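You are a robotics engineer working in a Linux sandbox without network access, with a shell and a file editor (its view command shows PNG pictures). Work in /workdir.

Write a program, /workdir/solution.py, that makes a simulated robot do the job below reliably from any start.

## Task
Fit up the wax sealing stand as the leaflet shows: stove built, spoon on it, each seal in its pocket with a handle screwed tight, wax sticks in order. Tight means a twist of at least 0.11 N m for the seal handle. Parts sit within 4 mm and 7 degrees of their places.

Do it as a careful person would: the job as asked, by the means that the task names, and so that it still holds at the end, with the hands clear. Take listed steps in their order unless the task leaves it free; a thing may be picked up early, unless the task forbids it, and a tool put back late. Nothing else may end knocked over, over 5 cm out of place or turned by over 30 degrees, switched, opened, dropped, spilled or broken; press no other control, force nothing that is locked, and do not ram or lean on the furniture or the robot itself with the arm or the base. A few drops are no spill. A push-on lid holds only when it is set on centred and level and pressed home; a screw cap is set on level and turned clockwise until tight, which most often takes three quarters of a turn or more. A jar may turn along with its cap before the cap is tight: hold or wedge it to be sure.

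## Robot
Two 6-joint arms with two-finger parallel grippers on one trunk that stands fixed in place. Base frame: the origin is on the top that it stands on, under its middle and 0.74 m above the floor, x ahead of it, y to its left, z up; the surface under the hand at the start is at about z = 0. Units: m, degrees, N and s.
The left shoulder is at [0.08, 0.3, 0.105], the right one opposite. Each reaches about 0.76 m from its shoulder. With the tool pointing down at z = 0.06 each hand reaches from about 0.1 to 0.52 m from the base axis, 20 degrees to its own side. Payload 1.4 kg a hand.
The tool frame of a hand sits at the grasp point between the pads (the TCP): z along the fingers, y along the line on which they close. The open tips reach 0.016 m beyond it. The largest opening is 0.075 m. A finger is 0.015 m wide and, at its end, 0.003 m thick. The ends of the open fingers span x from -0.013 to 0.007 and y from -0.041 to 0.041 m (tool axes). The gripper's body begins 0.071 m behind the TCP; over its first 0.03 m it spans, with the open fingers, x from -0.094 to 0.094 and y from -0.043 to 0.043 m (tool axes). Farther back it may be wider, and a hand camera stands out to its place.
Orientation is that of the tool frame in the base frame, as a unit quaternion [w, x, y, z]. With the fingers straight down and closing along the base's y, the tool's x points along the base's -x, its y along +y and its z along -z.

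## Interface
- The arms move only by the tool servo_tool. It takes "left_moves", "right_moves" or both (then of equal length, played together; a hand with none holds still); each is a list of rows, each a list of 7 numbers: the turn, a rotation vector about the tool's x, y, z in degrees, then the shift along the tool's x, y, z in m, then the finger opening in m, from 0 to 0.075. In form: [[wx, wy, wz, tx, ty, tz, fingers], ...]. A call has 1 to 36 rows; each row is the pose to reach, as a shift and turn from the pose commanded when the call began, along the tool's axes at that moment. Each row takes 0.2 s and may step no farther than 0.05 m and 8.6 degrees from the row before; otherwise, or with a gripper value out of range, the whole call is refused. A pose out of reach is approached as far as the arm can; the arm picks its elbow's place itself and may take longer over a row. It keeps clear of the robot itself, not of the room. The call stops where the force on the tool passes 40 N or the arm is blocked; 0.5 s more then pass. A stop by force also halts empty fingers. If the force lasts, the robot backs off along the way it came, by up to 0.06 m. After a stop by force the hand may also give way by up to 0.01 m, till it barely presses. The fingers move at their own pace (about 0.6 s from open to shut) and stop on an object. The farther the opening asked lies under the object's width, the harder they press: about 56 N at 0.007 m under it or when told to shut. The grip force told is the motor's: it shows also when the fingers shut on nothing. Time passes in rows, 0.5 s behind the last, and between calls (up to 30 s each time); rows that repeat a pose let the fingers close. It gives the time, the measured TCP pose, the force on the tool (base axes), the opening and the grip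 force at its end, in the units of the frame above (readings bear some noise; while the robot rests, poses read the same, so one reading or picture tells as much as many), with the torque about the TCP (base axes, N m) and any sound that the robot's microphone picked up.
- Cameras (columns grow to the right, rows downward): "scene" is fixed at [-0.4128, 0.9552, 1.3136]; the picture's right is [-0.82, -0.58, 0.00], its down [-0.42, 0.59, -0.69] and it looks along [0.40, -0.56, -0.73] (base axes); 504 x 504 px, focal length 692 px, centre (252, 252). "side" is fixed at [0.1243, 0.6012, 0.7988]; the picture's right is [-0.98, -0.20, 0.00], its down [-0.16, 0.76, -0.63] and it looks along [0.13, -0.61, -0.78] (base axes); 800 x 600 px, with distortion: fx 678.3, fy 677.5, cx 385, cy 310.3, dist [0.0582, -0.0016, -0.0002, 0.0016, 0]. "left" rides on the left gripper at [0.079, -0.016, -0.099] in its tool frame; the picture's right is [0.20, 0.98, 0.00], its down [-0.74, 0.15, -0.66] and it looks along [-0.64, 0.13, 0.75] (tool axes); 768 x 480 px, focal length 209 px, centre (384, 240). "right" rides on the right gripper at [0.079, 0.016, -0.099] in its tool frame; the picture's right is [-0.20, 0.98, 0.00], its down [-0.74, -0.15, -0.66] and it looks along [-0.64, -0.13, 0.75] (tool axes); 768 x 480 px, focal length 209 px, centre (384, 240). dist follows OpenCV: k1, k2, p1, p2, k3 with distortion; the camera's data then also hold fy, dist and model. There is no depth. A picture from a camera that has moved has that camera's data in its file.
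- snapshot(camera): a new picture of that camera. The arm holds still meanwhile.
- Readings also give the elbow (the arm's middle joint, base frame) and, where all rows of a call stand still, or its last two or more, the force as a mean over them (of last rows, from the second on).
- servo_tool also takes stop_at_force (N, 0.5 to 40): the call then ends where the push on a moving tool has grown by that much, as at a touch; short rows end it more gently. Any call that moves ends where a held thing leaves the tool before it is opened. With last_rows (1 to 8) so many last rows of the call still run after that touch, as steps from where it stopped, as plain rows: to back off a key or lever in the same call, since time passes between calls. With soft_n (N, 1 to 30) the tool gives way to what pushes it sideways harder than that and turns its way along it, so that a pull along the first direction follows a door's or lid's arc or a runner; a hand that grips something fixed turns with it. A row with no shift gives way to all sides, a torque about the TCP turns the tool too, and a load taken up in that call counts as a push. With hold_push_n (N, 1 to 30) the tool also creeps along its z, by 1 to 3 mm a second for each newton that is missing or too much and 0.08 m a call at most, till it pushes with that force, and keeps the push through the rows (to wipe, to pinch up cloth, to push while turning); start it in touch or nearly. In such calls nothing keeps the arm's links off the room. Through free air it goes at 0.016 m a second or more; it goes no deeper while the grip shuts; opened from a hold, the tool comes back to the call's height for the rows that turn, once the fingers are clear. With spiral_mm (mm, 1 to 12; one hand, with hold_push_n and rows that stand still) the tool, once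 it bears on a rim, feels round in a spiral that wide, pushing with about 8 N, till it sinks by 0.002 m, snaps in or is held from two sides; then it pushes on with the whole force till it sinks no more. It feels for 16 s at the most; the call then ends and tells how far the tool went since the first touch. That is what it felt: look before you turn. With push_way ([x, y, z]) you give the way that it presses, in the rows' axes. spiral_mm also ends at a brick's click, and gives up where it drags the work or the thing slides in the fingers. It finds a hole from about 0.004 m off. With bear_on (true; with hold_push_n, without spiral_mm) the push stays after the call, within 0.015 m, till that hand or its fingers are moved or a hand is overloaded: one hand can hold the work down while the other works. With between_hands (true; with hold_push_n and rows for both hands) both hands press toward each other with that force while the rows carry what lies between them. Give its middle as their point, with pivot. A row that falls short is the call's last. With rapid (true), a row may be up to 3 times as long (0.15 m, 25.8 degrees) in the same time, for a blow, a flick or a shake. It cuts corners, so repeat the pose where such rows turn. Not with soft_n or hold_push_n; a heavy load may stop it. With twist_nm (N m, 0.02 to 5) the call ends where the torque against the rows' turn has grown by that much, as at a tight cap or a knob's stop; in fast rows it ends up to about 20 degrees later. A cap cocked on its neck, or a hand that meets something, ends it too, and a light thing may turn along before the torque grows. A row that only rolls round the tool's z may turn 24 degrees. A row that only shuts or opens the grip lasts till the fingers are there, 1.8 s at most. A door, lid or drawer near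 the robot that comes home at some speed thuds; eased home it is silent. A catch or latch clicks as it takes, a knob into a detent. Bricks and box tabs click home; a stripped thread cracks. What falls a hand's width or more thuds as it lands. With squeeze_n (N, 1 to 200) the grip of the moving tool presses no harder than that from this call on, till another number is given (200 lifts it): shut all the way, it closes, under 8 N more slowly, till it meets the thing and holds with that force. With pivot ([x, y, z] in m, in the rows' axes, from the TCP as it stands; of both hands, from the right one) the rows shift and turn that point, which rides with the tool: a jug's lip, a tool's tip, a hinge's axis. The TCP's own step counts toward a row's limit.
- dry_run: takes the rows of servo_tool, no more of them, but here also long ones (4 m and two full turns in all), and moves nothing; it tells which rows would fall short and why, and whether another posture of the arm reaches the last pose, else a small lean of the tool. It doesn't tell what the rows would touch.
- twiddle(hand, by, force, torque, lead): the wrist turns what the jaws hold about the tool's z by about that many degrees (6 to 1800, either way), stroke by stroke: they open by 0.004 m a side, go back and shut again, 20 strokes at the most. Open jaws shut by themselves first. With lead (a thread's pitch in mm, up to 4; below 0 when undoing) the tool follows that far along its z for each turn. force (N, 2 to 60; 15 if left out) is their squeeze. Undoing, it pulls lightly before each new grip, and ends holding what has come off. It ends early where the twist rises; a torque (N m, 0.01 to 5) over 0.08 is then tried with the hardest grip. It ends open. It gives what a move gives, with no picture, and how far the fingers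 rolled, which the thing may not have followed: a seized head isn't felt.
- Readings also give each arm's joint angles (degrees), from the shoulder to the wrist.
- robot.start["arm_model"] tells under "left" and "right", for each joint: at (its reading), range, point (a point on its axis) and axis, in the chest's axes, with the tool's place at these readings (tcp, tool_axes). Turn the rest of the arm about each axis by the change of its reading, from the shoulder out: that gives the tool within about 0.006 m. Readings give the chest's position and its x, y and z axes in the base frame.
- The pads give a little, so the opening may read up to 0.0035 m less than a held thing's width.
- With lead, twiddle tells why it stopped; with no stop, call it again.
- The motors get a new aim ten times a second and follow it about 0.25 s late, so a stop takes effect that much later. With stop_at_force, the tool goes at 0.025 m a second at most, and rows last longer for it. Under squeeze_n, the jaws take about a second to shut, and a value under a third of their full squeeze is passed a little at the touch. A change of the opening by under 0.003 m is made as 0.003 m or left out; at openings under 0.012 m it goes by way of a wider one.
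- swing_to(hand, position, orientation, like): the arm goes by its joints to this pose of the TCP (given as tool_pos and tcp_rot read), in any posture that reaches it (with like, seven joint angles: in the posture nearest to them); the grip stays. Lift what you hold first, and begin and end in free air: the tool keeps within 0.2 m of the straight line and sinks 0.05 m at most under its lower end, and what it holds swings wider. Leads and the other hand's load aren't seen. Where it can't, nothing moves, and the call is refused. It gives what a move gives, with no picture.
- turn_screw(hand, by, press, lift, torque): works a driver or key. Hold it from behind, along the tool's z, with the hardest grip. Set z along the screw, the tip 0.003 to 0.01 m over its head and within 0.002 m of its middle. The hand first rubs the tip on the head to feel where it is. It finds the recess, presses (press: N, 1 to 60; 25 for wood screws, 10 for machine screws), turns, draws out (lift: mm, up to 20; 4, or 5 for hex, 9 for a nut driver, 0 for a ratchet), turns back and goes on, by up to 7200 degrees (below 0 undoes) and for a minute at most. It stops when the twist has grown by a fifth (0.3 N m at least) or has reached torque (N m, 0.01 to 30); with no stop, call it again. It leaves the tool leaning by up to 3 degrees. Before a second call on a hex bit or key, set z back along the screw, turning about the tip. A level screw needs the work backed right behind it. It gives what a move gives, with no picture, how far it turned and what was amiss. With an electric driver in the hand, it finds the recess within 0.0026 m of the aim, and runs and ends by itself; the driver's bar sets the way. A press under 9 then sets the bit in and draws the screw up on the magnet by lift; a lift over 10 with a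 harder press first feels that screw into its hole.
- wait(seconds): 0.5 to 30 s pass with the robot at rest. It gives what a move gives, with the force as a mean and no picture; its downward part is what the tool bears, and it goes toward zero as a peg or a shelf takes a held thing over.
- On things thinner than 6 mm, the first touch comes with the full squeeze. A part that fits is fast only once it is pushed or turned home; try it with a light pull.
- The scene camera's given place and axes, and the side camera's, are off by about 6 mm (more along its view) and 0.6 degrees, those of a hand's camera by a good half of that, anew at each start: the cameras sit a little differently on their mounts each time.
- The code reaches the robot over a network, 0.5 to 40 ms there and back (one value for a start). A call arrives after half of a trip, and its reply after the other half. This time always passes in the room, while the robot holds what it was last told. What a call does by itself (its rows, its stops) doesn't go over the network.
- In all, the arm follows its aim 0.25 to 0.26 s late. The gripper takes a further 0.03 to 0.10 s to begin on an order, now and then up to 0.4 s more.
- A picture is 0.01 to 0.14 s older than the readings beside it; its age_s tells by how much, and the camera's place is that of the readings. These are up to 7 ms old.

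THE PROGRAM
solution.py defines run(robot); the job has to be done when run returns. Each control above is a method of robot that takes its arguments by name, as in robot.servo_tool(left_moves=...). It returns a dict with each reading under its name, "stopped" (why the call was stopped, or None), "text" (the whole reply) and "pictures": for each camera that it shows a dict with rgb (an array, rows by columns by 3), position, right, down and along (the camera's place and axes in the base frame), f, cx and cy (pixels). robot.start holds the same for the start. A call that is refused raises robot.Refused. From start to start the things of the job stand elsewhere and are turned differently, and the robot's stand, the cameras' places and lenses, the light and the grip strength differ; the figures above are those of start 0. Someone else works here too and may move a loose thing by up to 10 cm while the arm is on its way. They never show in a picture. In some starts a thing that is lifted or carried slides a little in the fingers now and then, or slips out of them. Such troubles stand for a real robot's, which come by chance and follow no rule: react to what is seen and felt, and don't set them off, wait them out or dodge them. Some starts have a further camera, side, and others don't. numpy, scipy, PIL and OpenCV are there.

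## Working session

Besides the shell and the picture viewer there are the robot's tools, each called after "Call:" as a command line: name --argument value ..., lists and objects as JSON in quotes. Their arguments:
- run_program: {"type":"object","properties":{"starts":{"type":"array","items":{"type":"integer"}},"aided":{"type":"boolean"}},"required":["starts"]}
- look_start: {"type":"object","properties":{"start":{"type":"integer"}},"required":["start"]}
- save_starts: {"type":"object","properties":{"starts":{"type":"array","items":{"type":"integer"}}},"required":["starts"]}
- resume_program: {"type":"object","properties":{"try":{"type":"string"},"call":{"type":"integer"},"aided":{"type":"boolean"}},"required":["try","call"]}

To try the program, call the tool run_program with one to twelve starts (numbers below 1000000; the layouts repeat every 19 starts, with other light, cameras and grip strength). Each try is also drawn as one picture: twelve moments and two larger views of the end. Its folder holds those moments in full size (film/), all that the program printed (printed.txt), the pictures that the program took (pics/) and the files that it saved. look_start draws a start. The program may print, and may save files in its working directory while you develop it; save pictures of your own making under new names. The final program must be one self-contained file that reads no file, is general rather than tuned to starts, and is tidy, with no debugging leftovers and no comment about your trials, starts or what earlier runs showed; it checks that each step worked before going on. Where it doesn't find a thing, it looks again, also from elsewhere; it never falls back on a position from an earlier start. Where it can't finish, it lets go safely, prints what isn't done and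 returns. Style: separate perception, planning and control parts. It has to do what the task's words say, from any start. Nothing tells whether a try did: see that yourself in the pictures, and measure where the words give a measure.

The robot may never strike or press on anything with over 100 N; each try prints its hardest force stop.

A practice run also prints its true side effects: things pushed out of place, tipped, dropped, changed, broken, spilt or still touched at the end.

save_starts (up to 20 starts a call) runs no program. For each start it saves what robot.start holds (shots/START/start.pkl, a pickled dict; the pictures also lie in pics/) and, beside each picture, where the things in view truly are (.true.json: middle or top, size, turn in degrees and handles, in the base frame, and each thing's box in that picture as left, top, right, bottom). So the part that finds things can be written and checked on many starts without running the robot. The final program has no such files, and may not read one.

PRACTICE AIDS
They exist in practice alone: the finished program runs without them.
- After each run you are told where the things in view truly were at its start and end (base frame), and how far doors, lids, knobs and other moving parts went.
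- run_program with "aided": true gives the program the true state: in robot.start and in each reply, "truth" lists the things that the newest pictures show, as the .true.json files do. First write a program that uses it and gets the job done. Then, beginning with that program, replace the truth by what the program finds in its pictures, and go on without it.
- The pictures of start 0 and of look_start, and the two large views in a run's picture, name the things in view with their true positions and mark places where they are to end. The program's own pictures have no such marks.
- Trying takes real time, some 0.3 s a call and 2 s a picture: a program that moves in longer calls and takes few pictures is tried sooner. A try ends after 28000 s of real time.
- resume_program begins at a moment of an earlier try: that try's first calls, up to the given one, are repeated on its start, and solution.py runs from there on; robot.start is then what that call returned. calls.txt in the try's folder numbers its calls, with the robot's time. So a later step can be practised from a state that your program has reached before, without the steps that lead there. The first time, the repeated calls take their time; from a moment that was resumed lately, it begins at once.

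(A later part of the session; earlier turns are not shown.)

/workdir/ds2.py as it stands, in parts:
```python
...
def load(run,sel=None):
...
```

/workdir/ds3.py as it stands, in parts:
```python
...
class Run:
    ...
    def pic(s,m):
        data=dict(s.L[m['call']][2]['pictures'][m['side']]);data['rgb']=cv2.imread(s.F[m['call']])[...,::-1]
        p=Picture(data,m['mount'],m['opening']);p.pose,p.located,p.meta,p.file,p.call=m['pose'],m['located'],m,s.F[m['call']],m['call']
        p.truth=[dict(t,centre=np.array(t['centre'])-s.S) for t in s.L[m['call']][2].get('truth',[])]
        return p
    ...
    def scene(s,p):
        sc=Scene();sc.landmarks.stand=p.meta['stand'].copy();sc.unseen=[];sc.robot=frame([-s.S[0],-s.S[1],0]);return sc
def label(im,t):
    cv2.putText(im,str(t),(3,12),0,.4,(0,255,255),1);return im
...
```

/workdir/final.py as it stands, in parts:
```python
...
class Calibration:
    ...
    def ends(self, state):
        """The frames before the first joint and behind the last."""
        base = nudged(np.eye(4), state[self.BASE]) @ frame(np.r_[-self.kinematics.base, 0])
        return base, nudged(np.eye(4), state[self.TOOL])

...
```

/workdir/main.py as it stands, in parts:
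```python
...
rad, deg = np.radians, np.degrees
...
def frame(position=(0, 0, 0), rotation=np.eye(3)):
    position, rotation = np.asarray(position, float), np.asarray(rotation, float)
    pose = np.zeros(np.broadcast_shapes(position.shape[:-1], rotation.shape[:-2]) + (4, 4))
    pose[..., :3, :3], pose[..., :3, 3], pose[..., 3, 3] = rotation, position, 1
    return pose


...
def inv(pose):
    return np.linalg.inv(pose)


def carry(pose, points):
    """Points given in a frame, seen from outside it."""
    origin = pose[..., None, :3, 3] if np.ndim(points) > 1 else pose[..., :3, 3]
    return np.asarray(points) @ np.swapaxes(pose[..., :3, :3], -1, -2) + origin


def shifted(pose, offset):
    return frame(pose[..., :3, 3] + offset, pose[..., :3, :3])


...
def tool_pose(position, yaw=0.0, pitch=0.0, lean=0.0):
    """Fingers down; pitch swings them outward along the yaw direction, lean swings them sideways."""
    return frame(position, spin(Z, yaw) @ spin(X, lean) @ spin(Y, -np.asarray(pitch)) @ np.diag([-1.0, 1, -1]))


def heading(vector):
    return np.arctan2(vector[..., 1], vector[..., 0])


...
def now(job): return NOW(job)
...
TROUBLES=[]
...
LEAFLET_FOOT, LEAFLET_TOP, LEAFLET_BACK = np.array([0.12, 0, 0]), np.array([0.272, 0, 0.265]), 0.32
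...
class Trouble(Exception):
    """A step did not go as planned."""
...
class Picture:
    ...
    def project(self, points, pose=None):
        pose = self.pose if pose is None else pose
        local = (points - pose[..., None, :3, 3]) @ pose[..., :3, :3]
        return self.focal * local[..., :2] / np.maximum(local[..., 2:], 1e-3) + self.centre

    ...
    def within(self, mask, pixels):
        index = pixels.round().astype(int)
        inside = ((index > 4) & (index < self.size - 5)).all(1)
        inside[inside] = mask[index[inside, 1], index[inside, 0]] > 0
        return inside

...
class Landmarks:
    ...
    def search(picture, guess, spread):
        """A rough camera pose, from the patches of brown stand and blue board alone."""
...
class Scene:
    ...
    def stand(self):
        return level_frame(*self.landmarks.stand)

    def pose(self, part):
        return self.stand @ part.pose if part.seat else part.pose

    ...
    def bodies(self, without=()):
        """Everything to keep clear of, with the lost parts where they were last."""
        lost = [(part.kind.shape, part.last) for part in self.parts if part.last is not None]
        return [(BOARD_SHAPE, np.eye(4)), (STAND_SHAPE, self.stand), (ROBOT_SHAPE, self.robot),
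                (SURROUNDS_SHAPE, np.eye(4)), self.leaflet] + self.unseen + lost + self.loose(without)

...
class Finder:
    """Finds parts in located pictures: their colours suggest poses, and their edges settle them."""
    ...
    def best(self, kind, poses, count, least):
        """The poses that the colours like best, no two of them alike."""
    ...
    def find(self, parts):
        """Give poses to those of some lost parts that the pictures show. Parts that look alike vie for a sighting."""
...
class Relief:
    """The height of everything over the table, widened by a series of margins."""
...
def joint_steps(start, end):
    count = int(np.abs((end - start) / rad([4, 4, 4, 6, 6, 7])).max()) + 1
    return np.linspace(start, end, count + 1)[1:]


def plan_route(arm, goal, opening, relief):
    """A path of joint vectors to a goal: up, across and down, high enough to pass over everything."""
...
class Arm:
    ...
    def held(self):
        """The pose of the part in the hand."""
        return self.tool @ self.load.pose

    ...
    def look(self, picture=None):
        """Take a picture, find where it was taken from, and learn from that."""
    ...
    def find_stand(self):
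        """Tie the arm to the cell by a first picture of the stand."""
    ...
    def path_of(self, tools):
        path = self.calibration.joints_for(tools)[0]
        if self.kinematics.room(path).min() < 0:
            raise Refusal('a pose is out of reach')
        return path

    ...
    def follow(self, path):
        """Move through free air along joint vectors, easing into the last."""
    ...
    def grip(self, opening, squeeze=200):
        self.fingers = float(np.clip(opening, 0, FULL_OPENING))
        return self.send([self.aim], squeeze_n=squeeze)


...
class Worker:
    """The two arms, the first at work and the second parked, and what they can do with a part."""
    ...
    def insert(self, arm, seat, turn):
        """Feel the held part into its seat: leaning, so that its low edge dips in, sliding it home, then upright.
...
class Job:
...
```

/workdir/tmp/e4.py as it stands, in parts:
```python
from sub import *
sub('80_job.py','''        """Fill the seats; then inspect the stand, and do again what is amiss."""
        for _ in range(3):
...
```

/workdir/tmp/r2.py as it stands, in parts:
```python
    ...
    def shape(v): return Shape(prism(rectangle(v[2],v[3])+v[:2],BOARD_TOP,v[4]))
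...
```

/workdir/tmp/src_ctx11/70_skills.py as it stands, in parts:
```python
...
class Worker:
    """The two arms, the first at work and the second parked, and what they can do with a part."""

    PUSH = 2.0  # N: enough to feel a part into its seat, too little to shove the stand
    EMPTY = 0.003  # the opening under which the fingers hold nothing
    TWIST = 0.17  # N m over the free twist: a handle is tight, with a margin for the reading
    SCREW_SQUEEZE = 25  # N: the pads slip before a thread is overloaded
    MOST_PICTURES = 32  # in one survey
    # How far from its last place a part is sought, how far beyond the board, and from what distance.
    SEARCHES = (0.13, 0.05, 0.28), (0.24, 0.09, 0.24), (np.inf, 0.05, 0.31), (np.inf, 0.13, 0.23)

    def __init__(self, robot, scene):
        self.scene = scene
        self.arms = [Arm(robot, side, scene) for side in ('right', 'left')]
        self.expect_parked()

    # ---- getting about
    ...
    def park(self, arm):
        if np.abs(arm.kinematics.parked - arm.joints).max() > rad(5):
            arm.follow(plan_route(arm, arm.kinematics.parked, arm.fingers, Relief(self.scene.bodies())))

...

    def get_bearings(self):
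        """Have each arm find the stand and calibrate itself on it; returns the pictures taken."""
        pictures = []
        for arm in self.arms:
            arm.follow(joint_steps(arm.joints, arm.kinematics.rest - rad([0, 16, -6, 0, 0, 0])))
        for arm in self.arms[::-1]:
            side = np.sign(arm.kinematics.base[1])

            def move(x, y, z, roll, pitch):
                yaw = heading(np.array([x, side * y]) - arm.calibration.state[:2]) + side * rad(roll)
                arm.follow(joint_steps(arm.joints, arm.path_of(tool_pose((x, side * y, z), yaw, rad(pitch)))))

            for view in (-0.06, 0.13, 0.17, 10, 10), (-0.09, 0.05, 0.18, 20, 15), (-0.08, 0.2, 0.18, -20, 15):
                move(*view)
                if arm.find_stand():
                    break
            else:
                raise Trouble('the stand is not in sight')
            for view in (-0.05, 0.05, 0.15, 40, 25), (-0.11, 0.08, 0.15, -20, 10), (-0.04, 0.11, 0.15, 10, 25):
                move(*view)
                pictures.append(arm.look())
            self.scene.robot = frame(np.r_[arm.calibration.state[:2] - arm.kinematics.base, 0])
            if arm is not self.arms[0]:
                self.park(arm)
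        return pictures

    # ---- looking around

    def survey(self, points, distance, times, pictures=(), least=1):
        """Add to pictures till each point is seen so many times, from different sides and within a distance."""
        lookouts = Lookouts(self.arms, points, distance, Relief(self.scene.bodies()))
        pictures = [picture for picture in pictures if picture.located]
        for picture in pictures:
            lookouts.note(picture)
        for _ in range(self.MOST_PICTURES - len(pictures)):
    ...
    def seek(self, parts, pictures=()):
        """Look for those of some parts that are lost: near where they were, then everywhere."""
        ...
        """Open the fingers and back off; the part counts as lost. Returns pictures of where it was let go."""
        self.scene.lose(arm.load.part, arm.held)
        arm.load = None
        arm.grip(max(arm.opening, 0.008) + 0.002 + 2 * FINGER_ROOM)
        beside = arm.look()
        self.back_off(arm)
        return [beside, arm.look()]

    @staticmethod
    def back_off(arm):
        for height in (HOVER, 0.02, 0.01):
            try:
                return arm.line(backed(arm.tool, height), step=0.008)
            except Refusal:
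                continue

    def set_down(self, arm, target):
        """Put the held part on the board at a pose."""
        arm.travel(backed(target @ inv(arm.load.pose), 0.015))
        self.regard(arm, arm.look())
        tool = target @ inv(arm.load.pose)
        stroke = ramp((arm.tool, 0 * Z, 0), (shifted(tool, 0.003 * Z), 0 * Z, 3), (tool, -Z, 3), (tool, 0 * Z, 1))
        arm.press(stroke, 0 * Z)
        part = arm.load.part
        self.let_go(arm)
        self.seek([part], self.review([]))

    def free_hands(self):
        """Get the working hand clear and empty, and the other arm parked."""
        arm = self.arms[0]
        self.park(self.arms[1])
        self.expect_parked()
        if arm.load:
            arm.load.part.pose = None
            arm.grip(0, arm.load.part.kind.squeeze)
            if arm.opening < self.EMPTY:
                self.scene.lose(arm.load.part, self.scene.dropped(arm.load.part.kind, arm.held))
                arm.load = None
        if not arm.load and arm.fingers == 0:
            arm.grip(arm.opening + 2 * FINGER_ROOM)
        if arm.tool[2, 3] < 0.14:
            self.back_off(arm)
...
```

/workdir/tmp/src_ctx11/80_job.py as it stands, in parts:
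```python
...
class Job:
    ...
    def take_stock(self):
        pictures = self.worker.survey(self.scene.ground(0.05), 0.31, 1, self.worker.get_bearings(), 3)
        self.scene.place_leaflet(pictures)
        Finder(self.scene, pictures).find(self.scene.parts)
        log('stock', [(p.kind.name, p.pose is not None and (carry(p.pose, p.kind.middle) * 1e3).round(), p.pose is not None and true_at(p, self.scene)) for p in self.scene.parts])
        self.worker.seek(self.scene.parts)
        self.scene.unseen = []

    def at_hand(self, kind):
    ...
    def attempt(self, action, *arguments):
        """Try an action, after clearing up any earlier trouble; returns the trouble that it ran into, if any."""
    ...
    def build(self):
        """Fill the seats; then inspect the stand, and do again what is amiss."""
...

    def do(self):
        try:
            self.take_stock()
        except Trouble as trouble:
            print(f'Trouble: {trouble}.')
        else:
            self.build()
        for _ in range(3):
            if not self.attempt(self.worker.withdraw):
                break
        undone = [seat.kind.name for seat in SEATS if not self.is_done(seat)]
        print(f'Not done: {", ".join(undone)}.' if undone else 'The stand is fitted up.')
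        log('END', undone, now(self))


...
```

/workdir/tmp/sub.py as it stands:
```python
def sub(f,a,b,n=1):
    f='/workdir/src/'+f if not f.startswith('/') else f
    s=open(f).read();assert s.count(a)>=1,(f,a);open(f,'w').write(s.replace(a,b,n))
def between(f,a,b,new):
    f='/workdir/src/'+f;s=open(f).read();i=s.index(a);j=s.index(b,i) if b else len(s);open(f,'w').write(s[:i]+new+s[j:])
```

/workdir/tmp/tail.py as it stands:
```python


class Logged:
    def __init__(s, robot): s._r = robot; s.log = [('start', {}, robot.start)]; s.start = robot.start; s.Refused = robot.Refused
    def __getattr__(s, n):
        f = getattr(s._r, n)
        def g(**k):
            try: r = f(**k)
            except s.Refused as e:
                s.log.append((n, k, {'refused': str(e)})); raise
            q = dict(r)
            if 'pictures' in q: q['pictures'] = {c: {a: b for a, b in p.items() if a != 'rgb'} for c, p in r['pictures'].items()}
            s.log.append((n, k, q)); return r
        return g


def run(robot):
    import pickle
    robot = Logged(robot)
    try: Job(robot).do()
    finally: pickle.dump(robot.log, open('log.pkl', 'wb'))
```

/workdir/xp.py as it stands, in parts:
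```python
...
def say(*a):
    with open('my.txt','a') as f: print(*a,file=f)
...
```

View /workdir/tmp/ends.png

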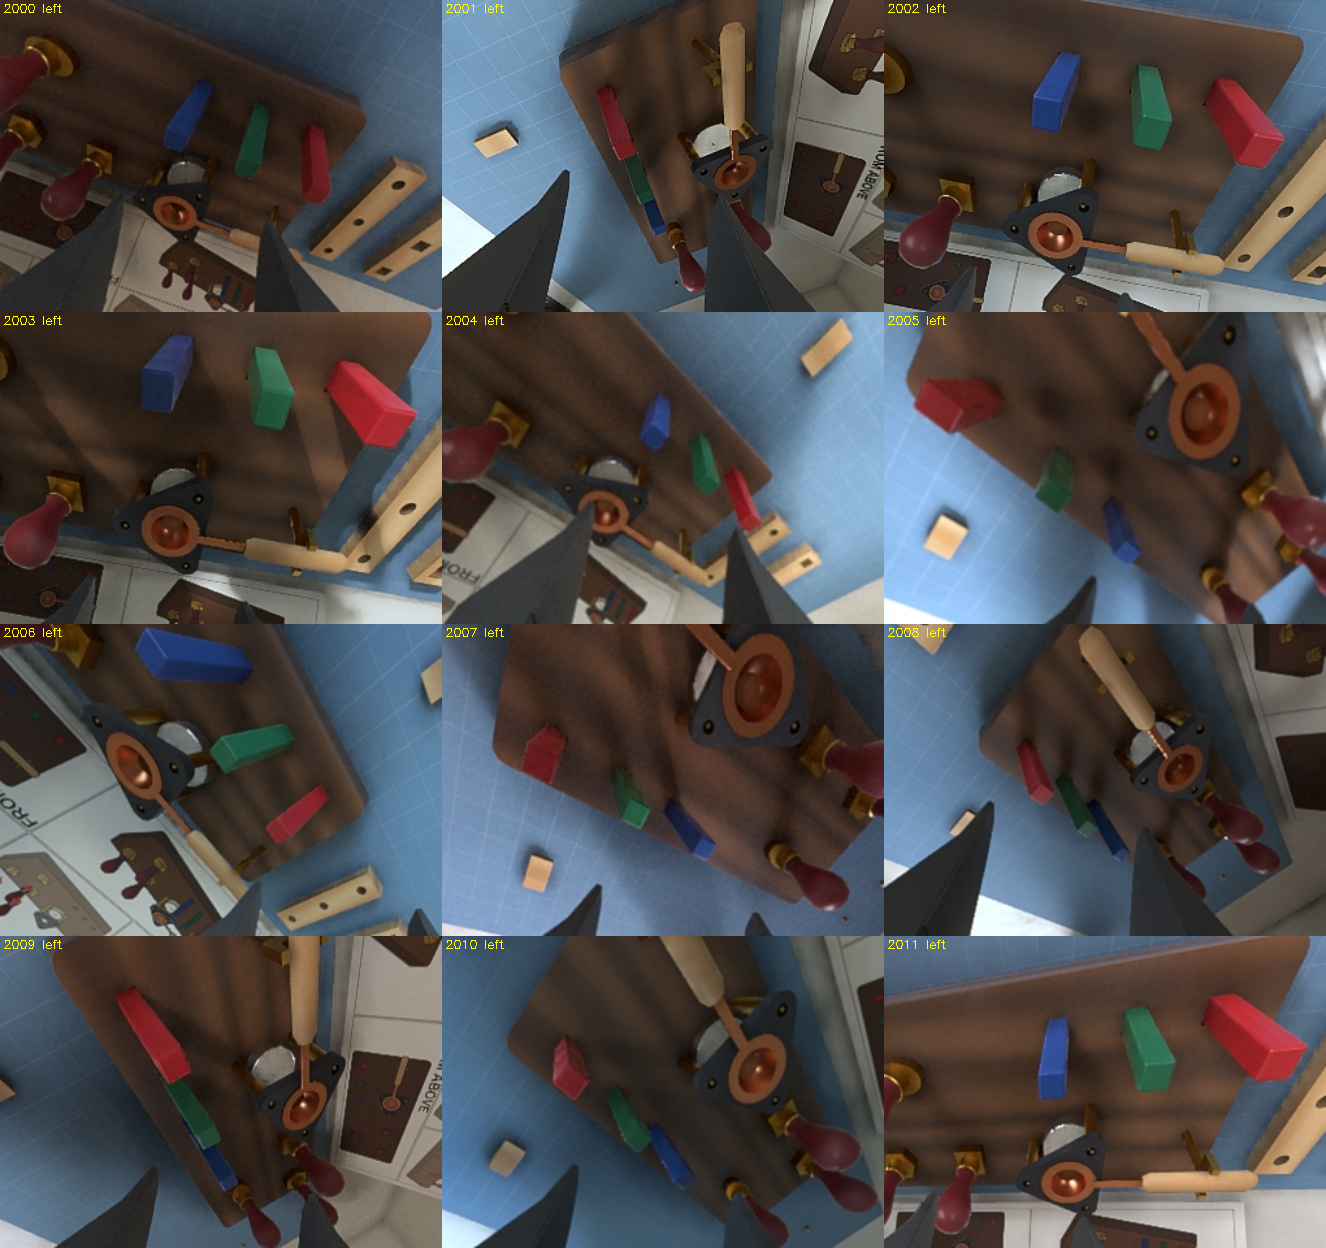

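```bash
cd /workdir && cat > tmp/leaf.py <<'EOF'
import sys;sys.path.insert(0,'/workdir')
from ds3 import *
ims=[]
for d in sorted(glob.glob('/workdir/runs/'+sys.argv[1])):
    R=Run(d.split('/')[-1]);sh=float([l for l in open(d+'/my.txt') if l.startswith('leaflet')][0].split()[1])
    ys=sh+np.linspace(0.0,-0.2,420);ss=np.linspace(0.36,0.02,220)
    P=(LEAFLET_FOOT+np.outer(ss,LEAFLET_TOP-LEAFLET_FOOT))[:,None]+ys[None,:,None]*Y
    probe=P[::20,::20].reshape(-1,3);best=None
    for m in R.M[:90]:
        if not m['located']: continue
        l=carry(inv(m['pose']),probe)
        if l[:,2].min()<.02: continue
        u=208.7*l[:,:2]/l[:,2:];ok=(abs(u[:,0])<380)&(abs(u[:,1])<238)
        if ok.mean()<.9: continue
        p=R.pic(m);s=p.within(p.free,p.project(probe)).mean()**4*np.ptp(u[:,0])**.5*np.ptp(u[:,1])**.5
        if best is None or s>best[0]: best=(s,p)
    p=best[1];u=p.project(P.reshape(-1,3)).reshape(*P.shape[:2],2).astype(np.float32)
    im=cv2.remap(cv2.imread(p.file),u,None,cv2.INTER_CUBIC);im=(255*(im/255.)**.6).astype(np.uint8)
    ims.append(label(im,d[-4:]))
while len(ims)%3: ims.append(0*ims[0])
cv2.imwrite('/workdir/tmp/leaf.png',np.vstack([np.hstack(ims[i:i+3]) for i in range(0,len(ims),3)]))
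EOF
./py tmp/leaf.py '024*'
```

```text
(no output)
```

View /workdir/tmp/leaf.png

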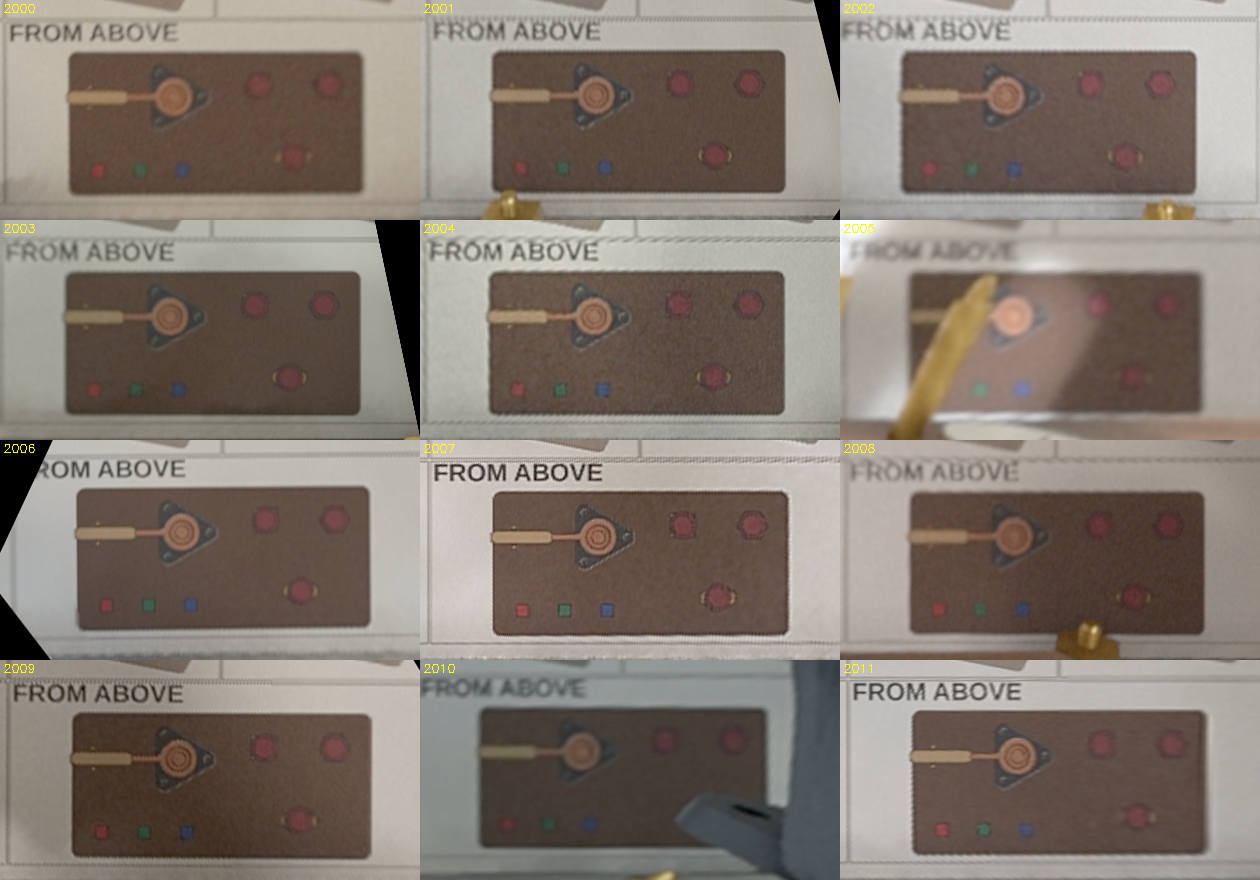

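```bash
cd /workdir && cat runs/023_start1011/solution.py
cp final.py tmp/final_024.py
```

```text
import sys,os,re; sys.path.insert(0,'/workdir')
from xp import *
m=re.search(r'start(\d+)',os.getcwd());N=int(m[1]) if m else 0
say('cwd',os.getcwd())
if N>=1000:
    rng=np.random.default_rng(N)
    DROP=[{'tea light','square seal','melting spoon','red wax stick'},{'stove leg','hexagon seal','seal handle','green wax stick'},{'stove plate','oval seal','melting spoon','blue wax stick'},{'stove leg','square seal','hexagon seal','oval seal'}][N%4]
    _ins=main.Worker.insert
    def insert(s,arm,seat,turn):
        if seat.kind.name in DROP:
            DROP.remove(seat.kind.name)
            T=shifted(s.scene.stand@seat.pose@turn,(seat.depth+.012)*Z)@inv(arm.load.pose)
            path=plan_route(arm,arm.path_of(T),arm.fingers,Relief(s.scene.bodies()))
            arm.follow(path[:max(2,int(len(path)*rng.uniform(.15,.75)))])
            say('INJECT drop',seat.kind.name,arm.held[:3,3]*1e3)
            sq=seat.kind.squeeze;arm.grip(arm.opening+.012);arm.grip(0,sq)
            raise Trouble('injected drop')
        return _ins(s,arm,seat,turn)
    main.Worker.insert=insert
    def cap(job):
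        TROUBLES.append(1)
        if len(TROUBLES)>=16 or float(main.now(job).split('/')[0])>2800: raise RuntimeError('dev cap')
    main.dev_cap=cap
@wrapped
def run(robot):
    Job(robot).do()
```

```bash
cd /workdir/tmp && cat > e.py <<'EOF'
from sub import *
between('70_skills.py','    def get_bearings(self):','    # ---- looking around','''    @staticmethod
    def swing(arm, x, y, z, roll, pitch):
        """Move high over the table to a view that is given for the left arm; returns whether the arm gets there."""
        side = np.sign(arm.kinematics.base[1])
        yaw = heading(np.array([x, side * y]) - arm.calibration.state[:2]) + side * rad(roll)
        try:
            arm.follow(joint_steps(arm.joints, arm.path_of(tool_pose((x, side * y, z), yaw, rad(pitch)))))
        except Refusal:
            return False
        return True

    def get_bearings(self):
        """Have each arm find the stand and calibrate itself on it; returns the pictures taken."""
        pictures = []
        for arm in self.arms:
            arm.follow(joint_steps(arm.joints, arm.kinematics.rest - rad([0, 16, -6, 0, 0, 0])))
        for arm in self.arms[::-1]:
            if not any(self.swing(arm, *view) and arm.find_stand() for view in self.FINDING_VIEWS):
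                raise Trouble('the stand is not in sight')
            pictures += [arm.look() for view in self.CALIBRATING_VIEWS if self.swing(arm, *view)]
            self.scene.robot = frame(np.r_[arm.calibration.state[:2] - arm.kinematics.base, 0])
            if arm is not self.arms[0]:
                self.park(arm)
        return pictures

''')
sub('70_skills.py','''    # How far from its last place a part is sought''','''    FINDING_VIEWS = (-0.06, 0.13, 0.17, 10, 10), (-0.09, 0.05, 0.18, 20, 15), (-0.08, 0.2, 0.18, -20, 15)
    CALIBRATING_VIEWS = (-0.05, 0.05, 0.15, 40, 25), (-0.11, 0.08, 0.15, -20, 10), (-0.04, 0.11, 0.15, 10, 25)
    # How far from its last place a part is sought''',1)
sub('80_job.py','''        Finder(self.scene, pictures).find(self.scene.parts)
''','''        Finder(self.scene, pictures).find(self.scene.parts)
''',1)
between('80_job.py','    def do(self):','        undone = ','''    def persist(self, action):
        """Try an action till it goes through, three times at most; returns whether it did."""
        return any(not self.attempt(action) for _ in range(3))

    def do(self):
        if self.persist(self.take_stock):
            self.persist(self.complete_stock)
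            self.build()
        self.persist(self.worker.withdraw)
''')
sub('80_job.py','''        self.worker.seek(self.scene.parts)
        self.scene.unseen = []
''','''
    def complete_stock(self):
        self.worker.seek(self.scene.parts)
        self.scene.unseen = []
''',1)
EOF
../py e.py && cd .. && sed -n 20,36p src/80_job.py
```

```text
    def take_stock(self):
        pictures = self.worker.survey(self.scene.ground(0.05), 0.31, 1, self.worker.get_bearings(), 3)
        self.scene.place_leaflet(pictures)
        Finder(self.scene, pictures).find(self.scene.parts)
        log('stock', [(p.kind.name, p.pose is not None and (carry(p.pose, p.kind.middle) * 1e3).round(), p.pose is not None and true_at(p, self.scene)) for p in self.scene.parts])

    def complete_stock(self):
        self.worker.seek(self.scene.parts)
        self.scene.unseen = []

    def at_hand(self, kind):
        """The loose parts of a kind; they are sought if none is known."""
        parts = [part for part in self.scene.parts if part.kind is kind and not part.seat]
        if all(part.pose is None for part in parts):
            self.worker.seek(parts)
        if all(part.pose is None for part in parts):
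            raise Impasse(f'no {kind.name} is to be found')
```

```bash
cd /workdir/tmp && cat > e.py <<'EOF'
from sub import *
sub('80_job.py','''
    def complete_stock(self):
        self.worker.seek(self.scene.parts)
        self.scene.unseen = []
''','',1)
sub('80_job.py','''            self.persist(self.complete_stock)
''','''            self.persist(self.worker.seek, self.scene.parts)
            self.scene.unseen = []
''',1)
sub('80_job.py','def persist(self, action):','def persist(self, action, *arguments):',1)
sub('80_job.py','not self.attempt(action) for','not self.attempt(action, *arguments) for',1)
EOF
../py e.py && cd .. && ./build.sh && cat > tmp/stress.py <<'EOF'
import sys,os,re; sys.path.insert(0,'/workdir')
from xp import *
m=re.search(r'start(\d+)',os.getcwd());N=int(m[1]) if m else 0
rng=np.random.default_rng(N)
DROP={'tea light','stove plate','melting spoon','stove leg',str(rng.choice(['square seal','hexagon seal','oval seal'])),str(rng.choice(['red wax stick','green wax stick','blue wax stick']))}
if rng.random()<.5: DROP.add('seal handle')
SKIP={'stove leg':int(rng.integers(3)),'seal handle':int(rng.integers(3))}
class Opener:
    def __init__(s,robot,w): s.r=robot;s.w=w;s.Refused=robot.Refused
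    def __getattr__(s,n): return getattr(s.r,n)
    def servo_tool(s,**k):
        for key in k:
            if key.endswith('_moves'):
                for row in k[key][-6:]: row[6]=s.w
        return s.r.servo_tool(**k)
_ins=main.Worker.insert
def insert(s,arm,seat,turn):
    n=seat.kind.name
    if n in DROP:
        SKIP[n]=SKIP.get(n,0)-1
    if n in DROP and SKIP[n]<0:
        DROP.remove(n)
        T=shifted(s.scene.stand@seat.pose@turn,(seat.depth+.012)*Z)@inv(arm.load.pose)
        path=plan_route(arm,arm.path_of(T),arm.fingers,Relief(s.scene.bodies()))
        k=min(30,max(3,int(len(path)*rng.uniform(.15,.9))))
        r=arm.robot;arm.robot=Opener(r,min(.075,arm.opening+.014))
        try: arm.follow(path[:k])
        finally: arm.robot=r
        say('INJECT drop',n,k,len(path),arm.held[:3,3]*1e3)
        arm.grip(0,seat.kind.squeeze)
        raise Trouble('injected drop')
    return _ins(s,arm,seat,turn)
main.Worker.insert=insert
def tighten(s,handle): handle.tight=True
main.Worker.tighten=tighten
def cap(job):
    TROUBLES.append(1)
    if len(TROUBLES)>=18 or float(main.now(job).split('/')[0])>2500: raise RuntimeError('dev cap')
main.dev_cap=cap
main.print=lambda *a: None if 'Trouble' in a[0] else print(*a)
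@wrapped
def run(robot):
    Job(robot).do()
EOF
cp tmp/stress.py solution.py && timeout 400 ./py tmp/rp.py 024_start2011; cp main.py tmp/main_025.py
```

```text
Trouble: stopped in row 6 (right hand): the held thing left the tool; the commanded pose is now the measured one.
The stand is fitted up.
024_start2011 replayed 647 647
```

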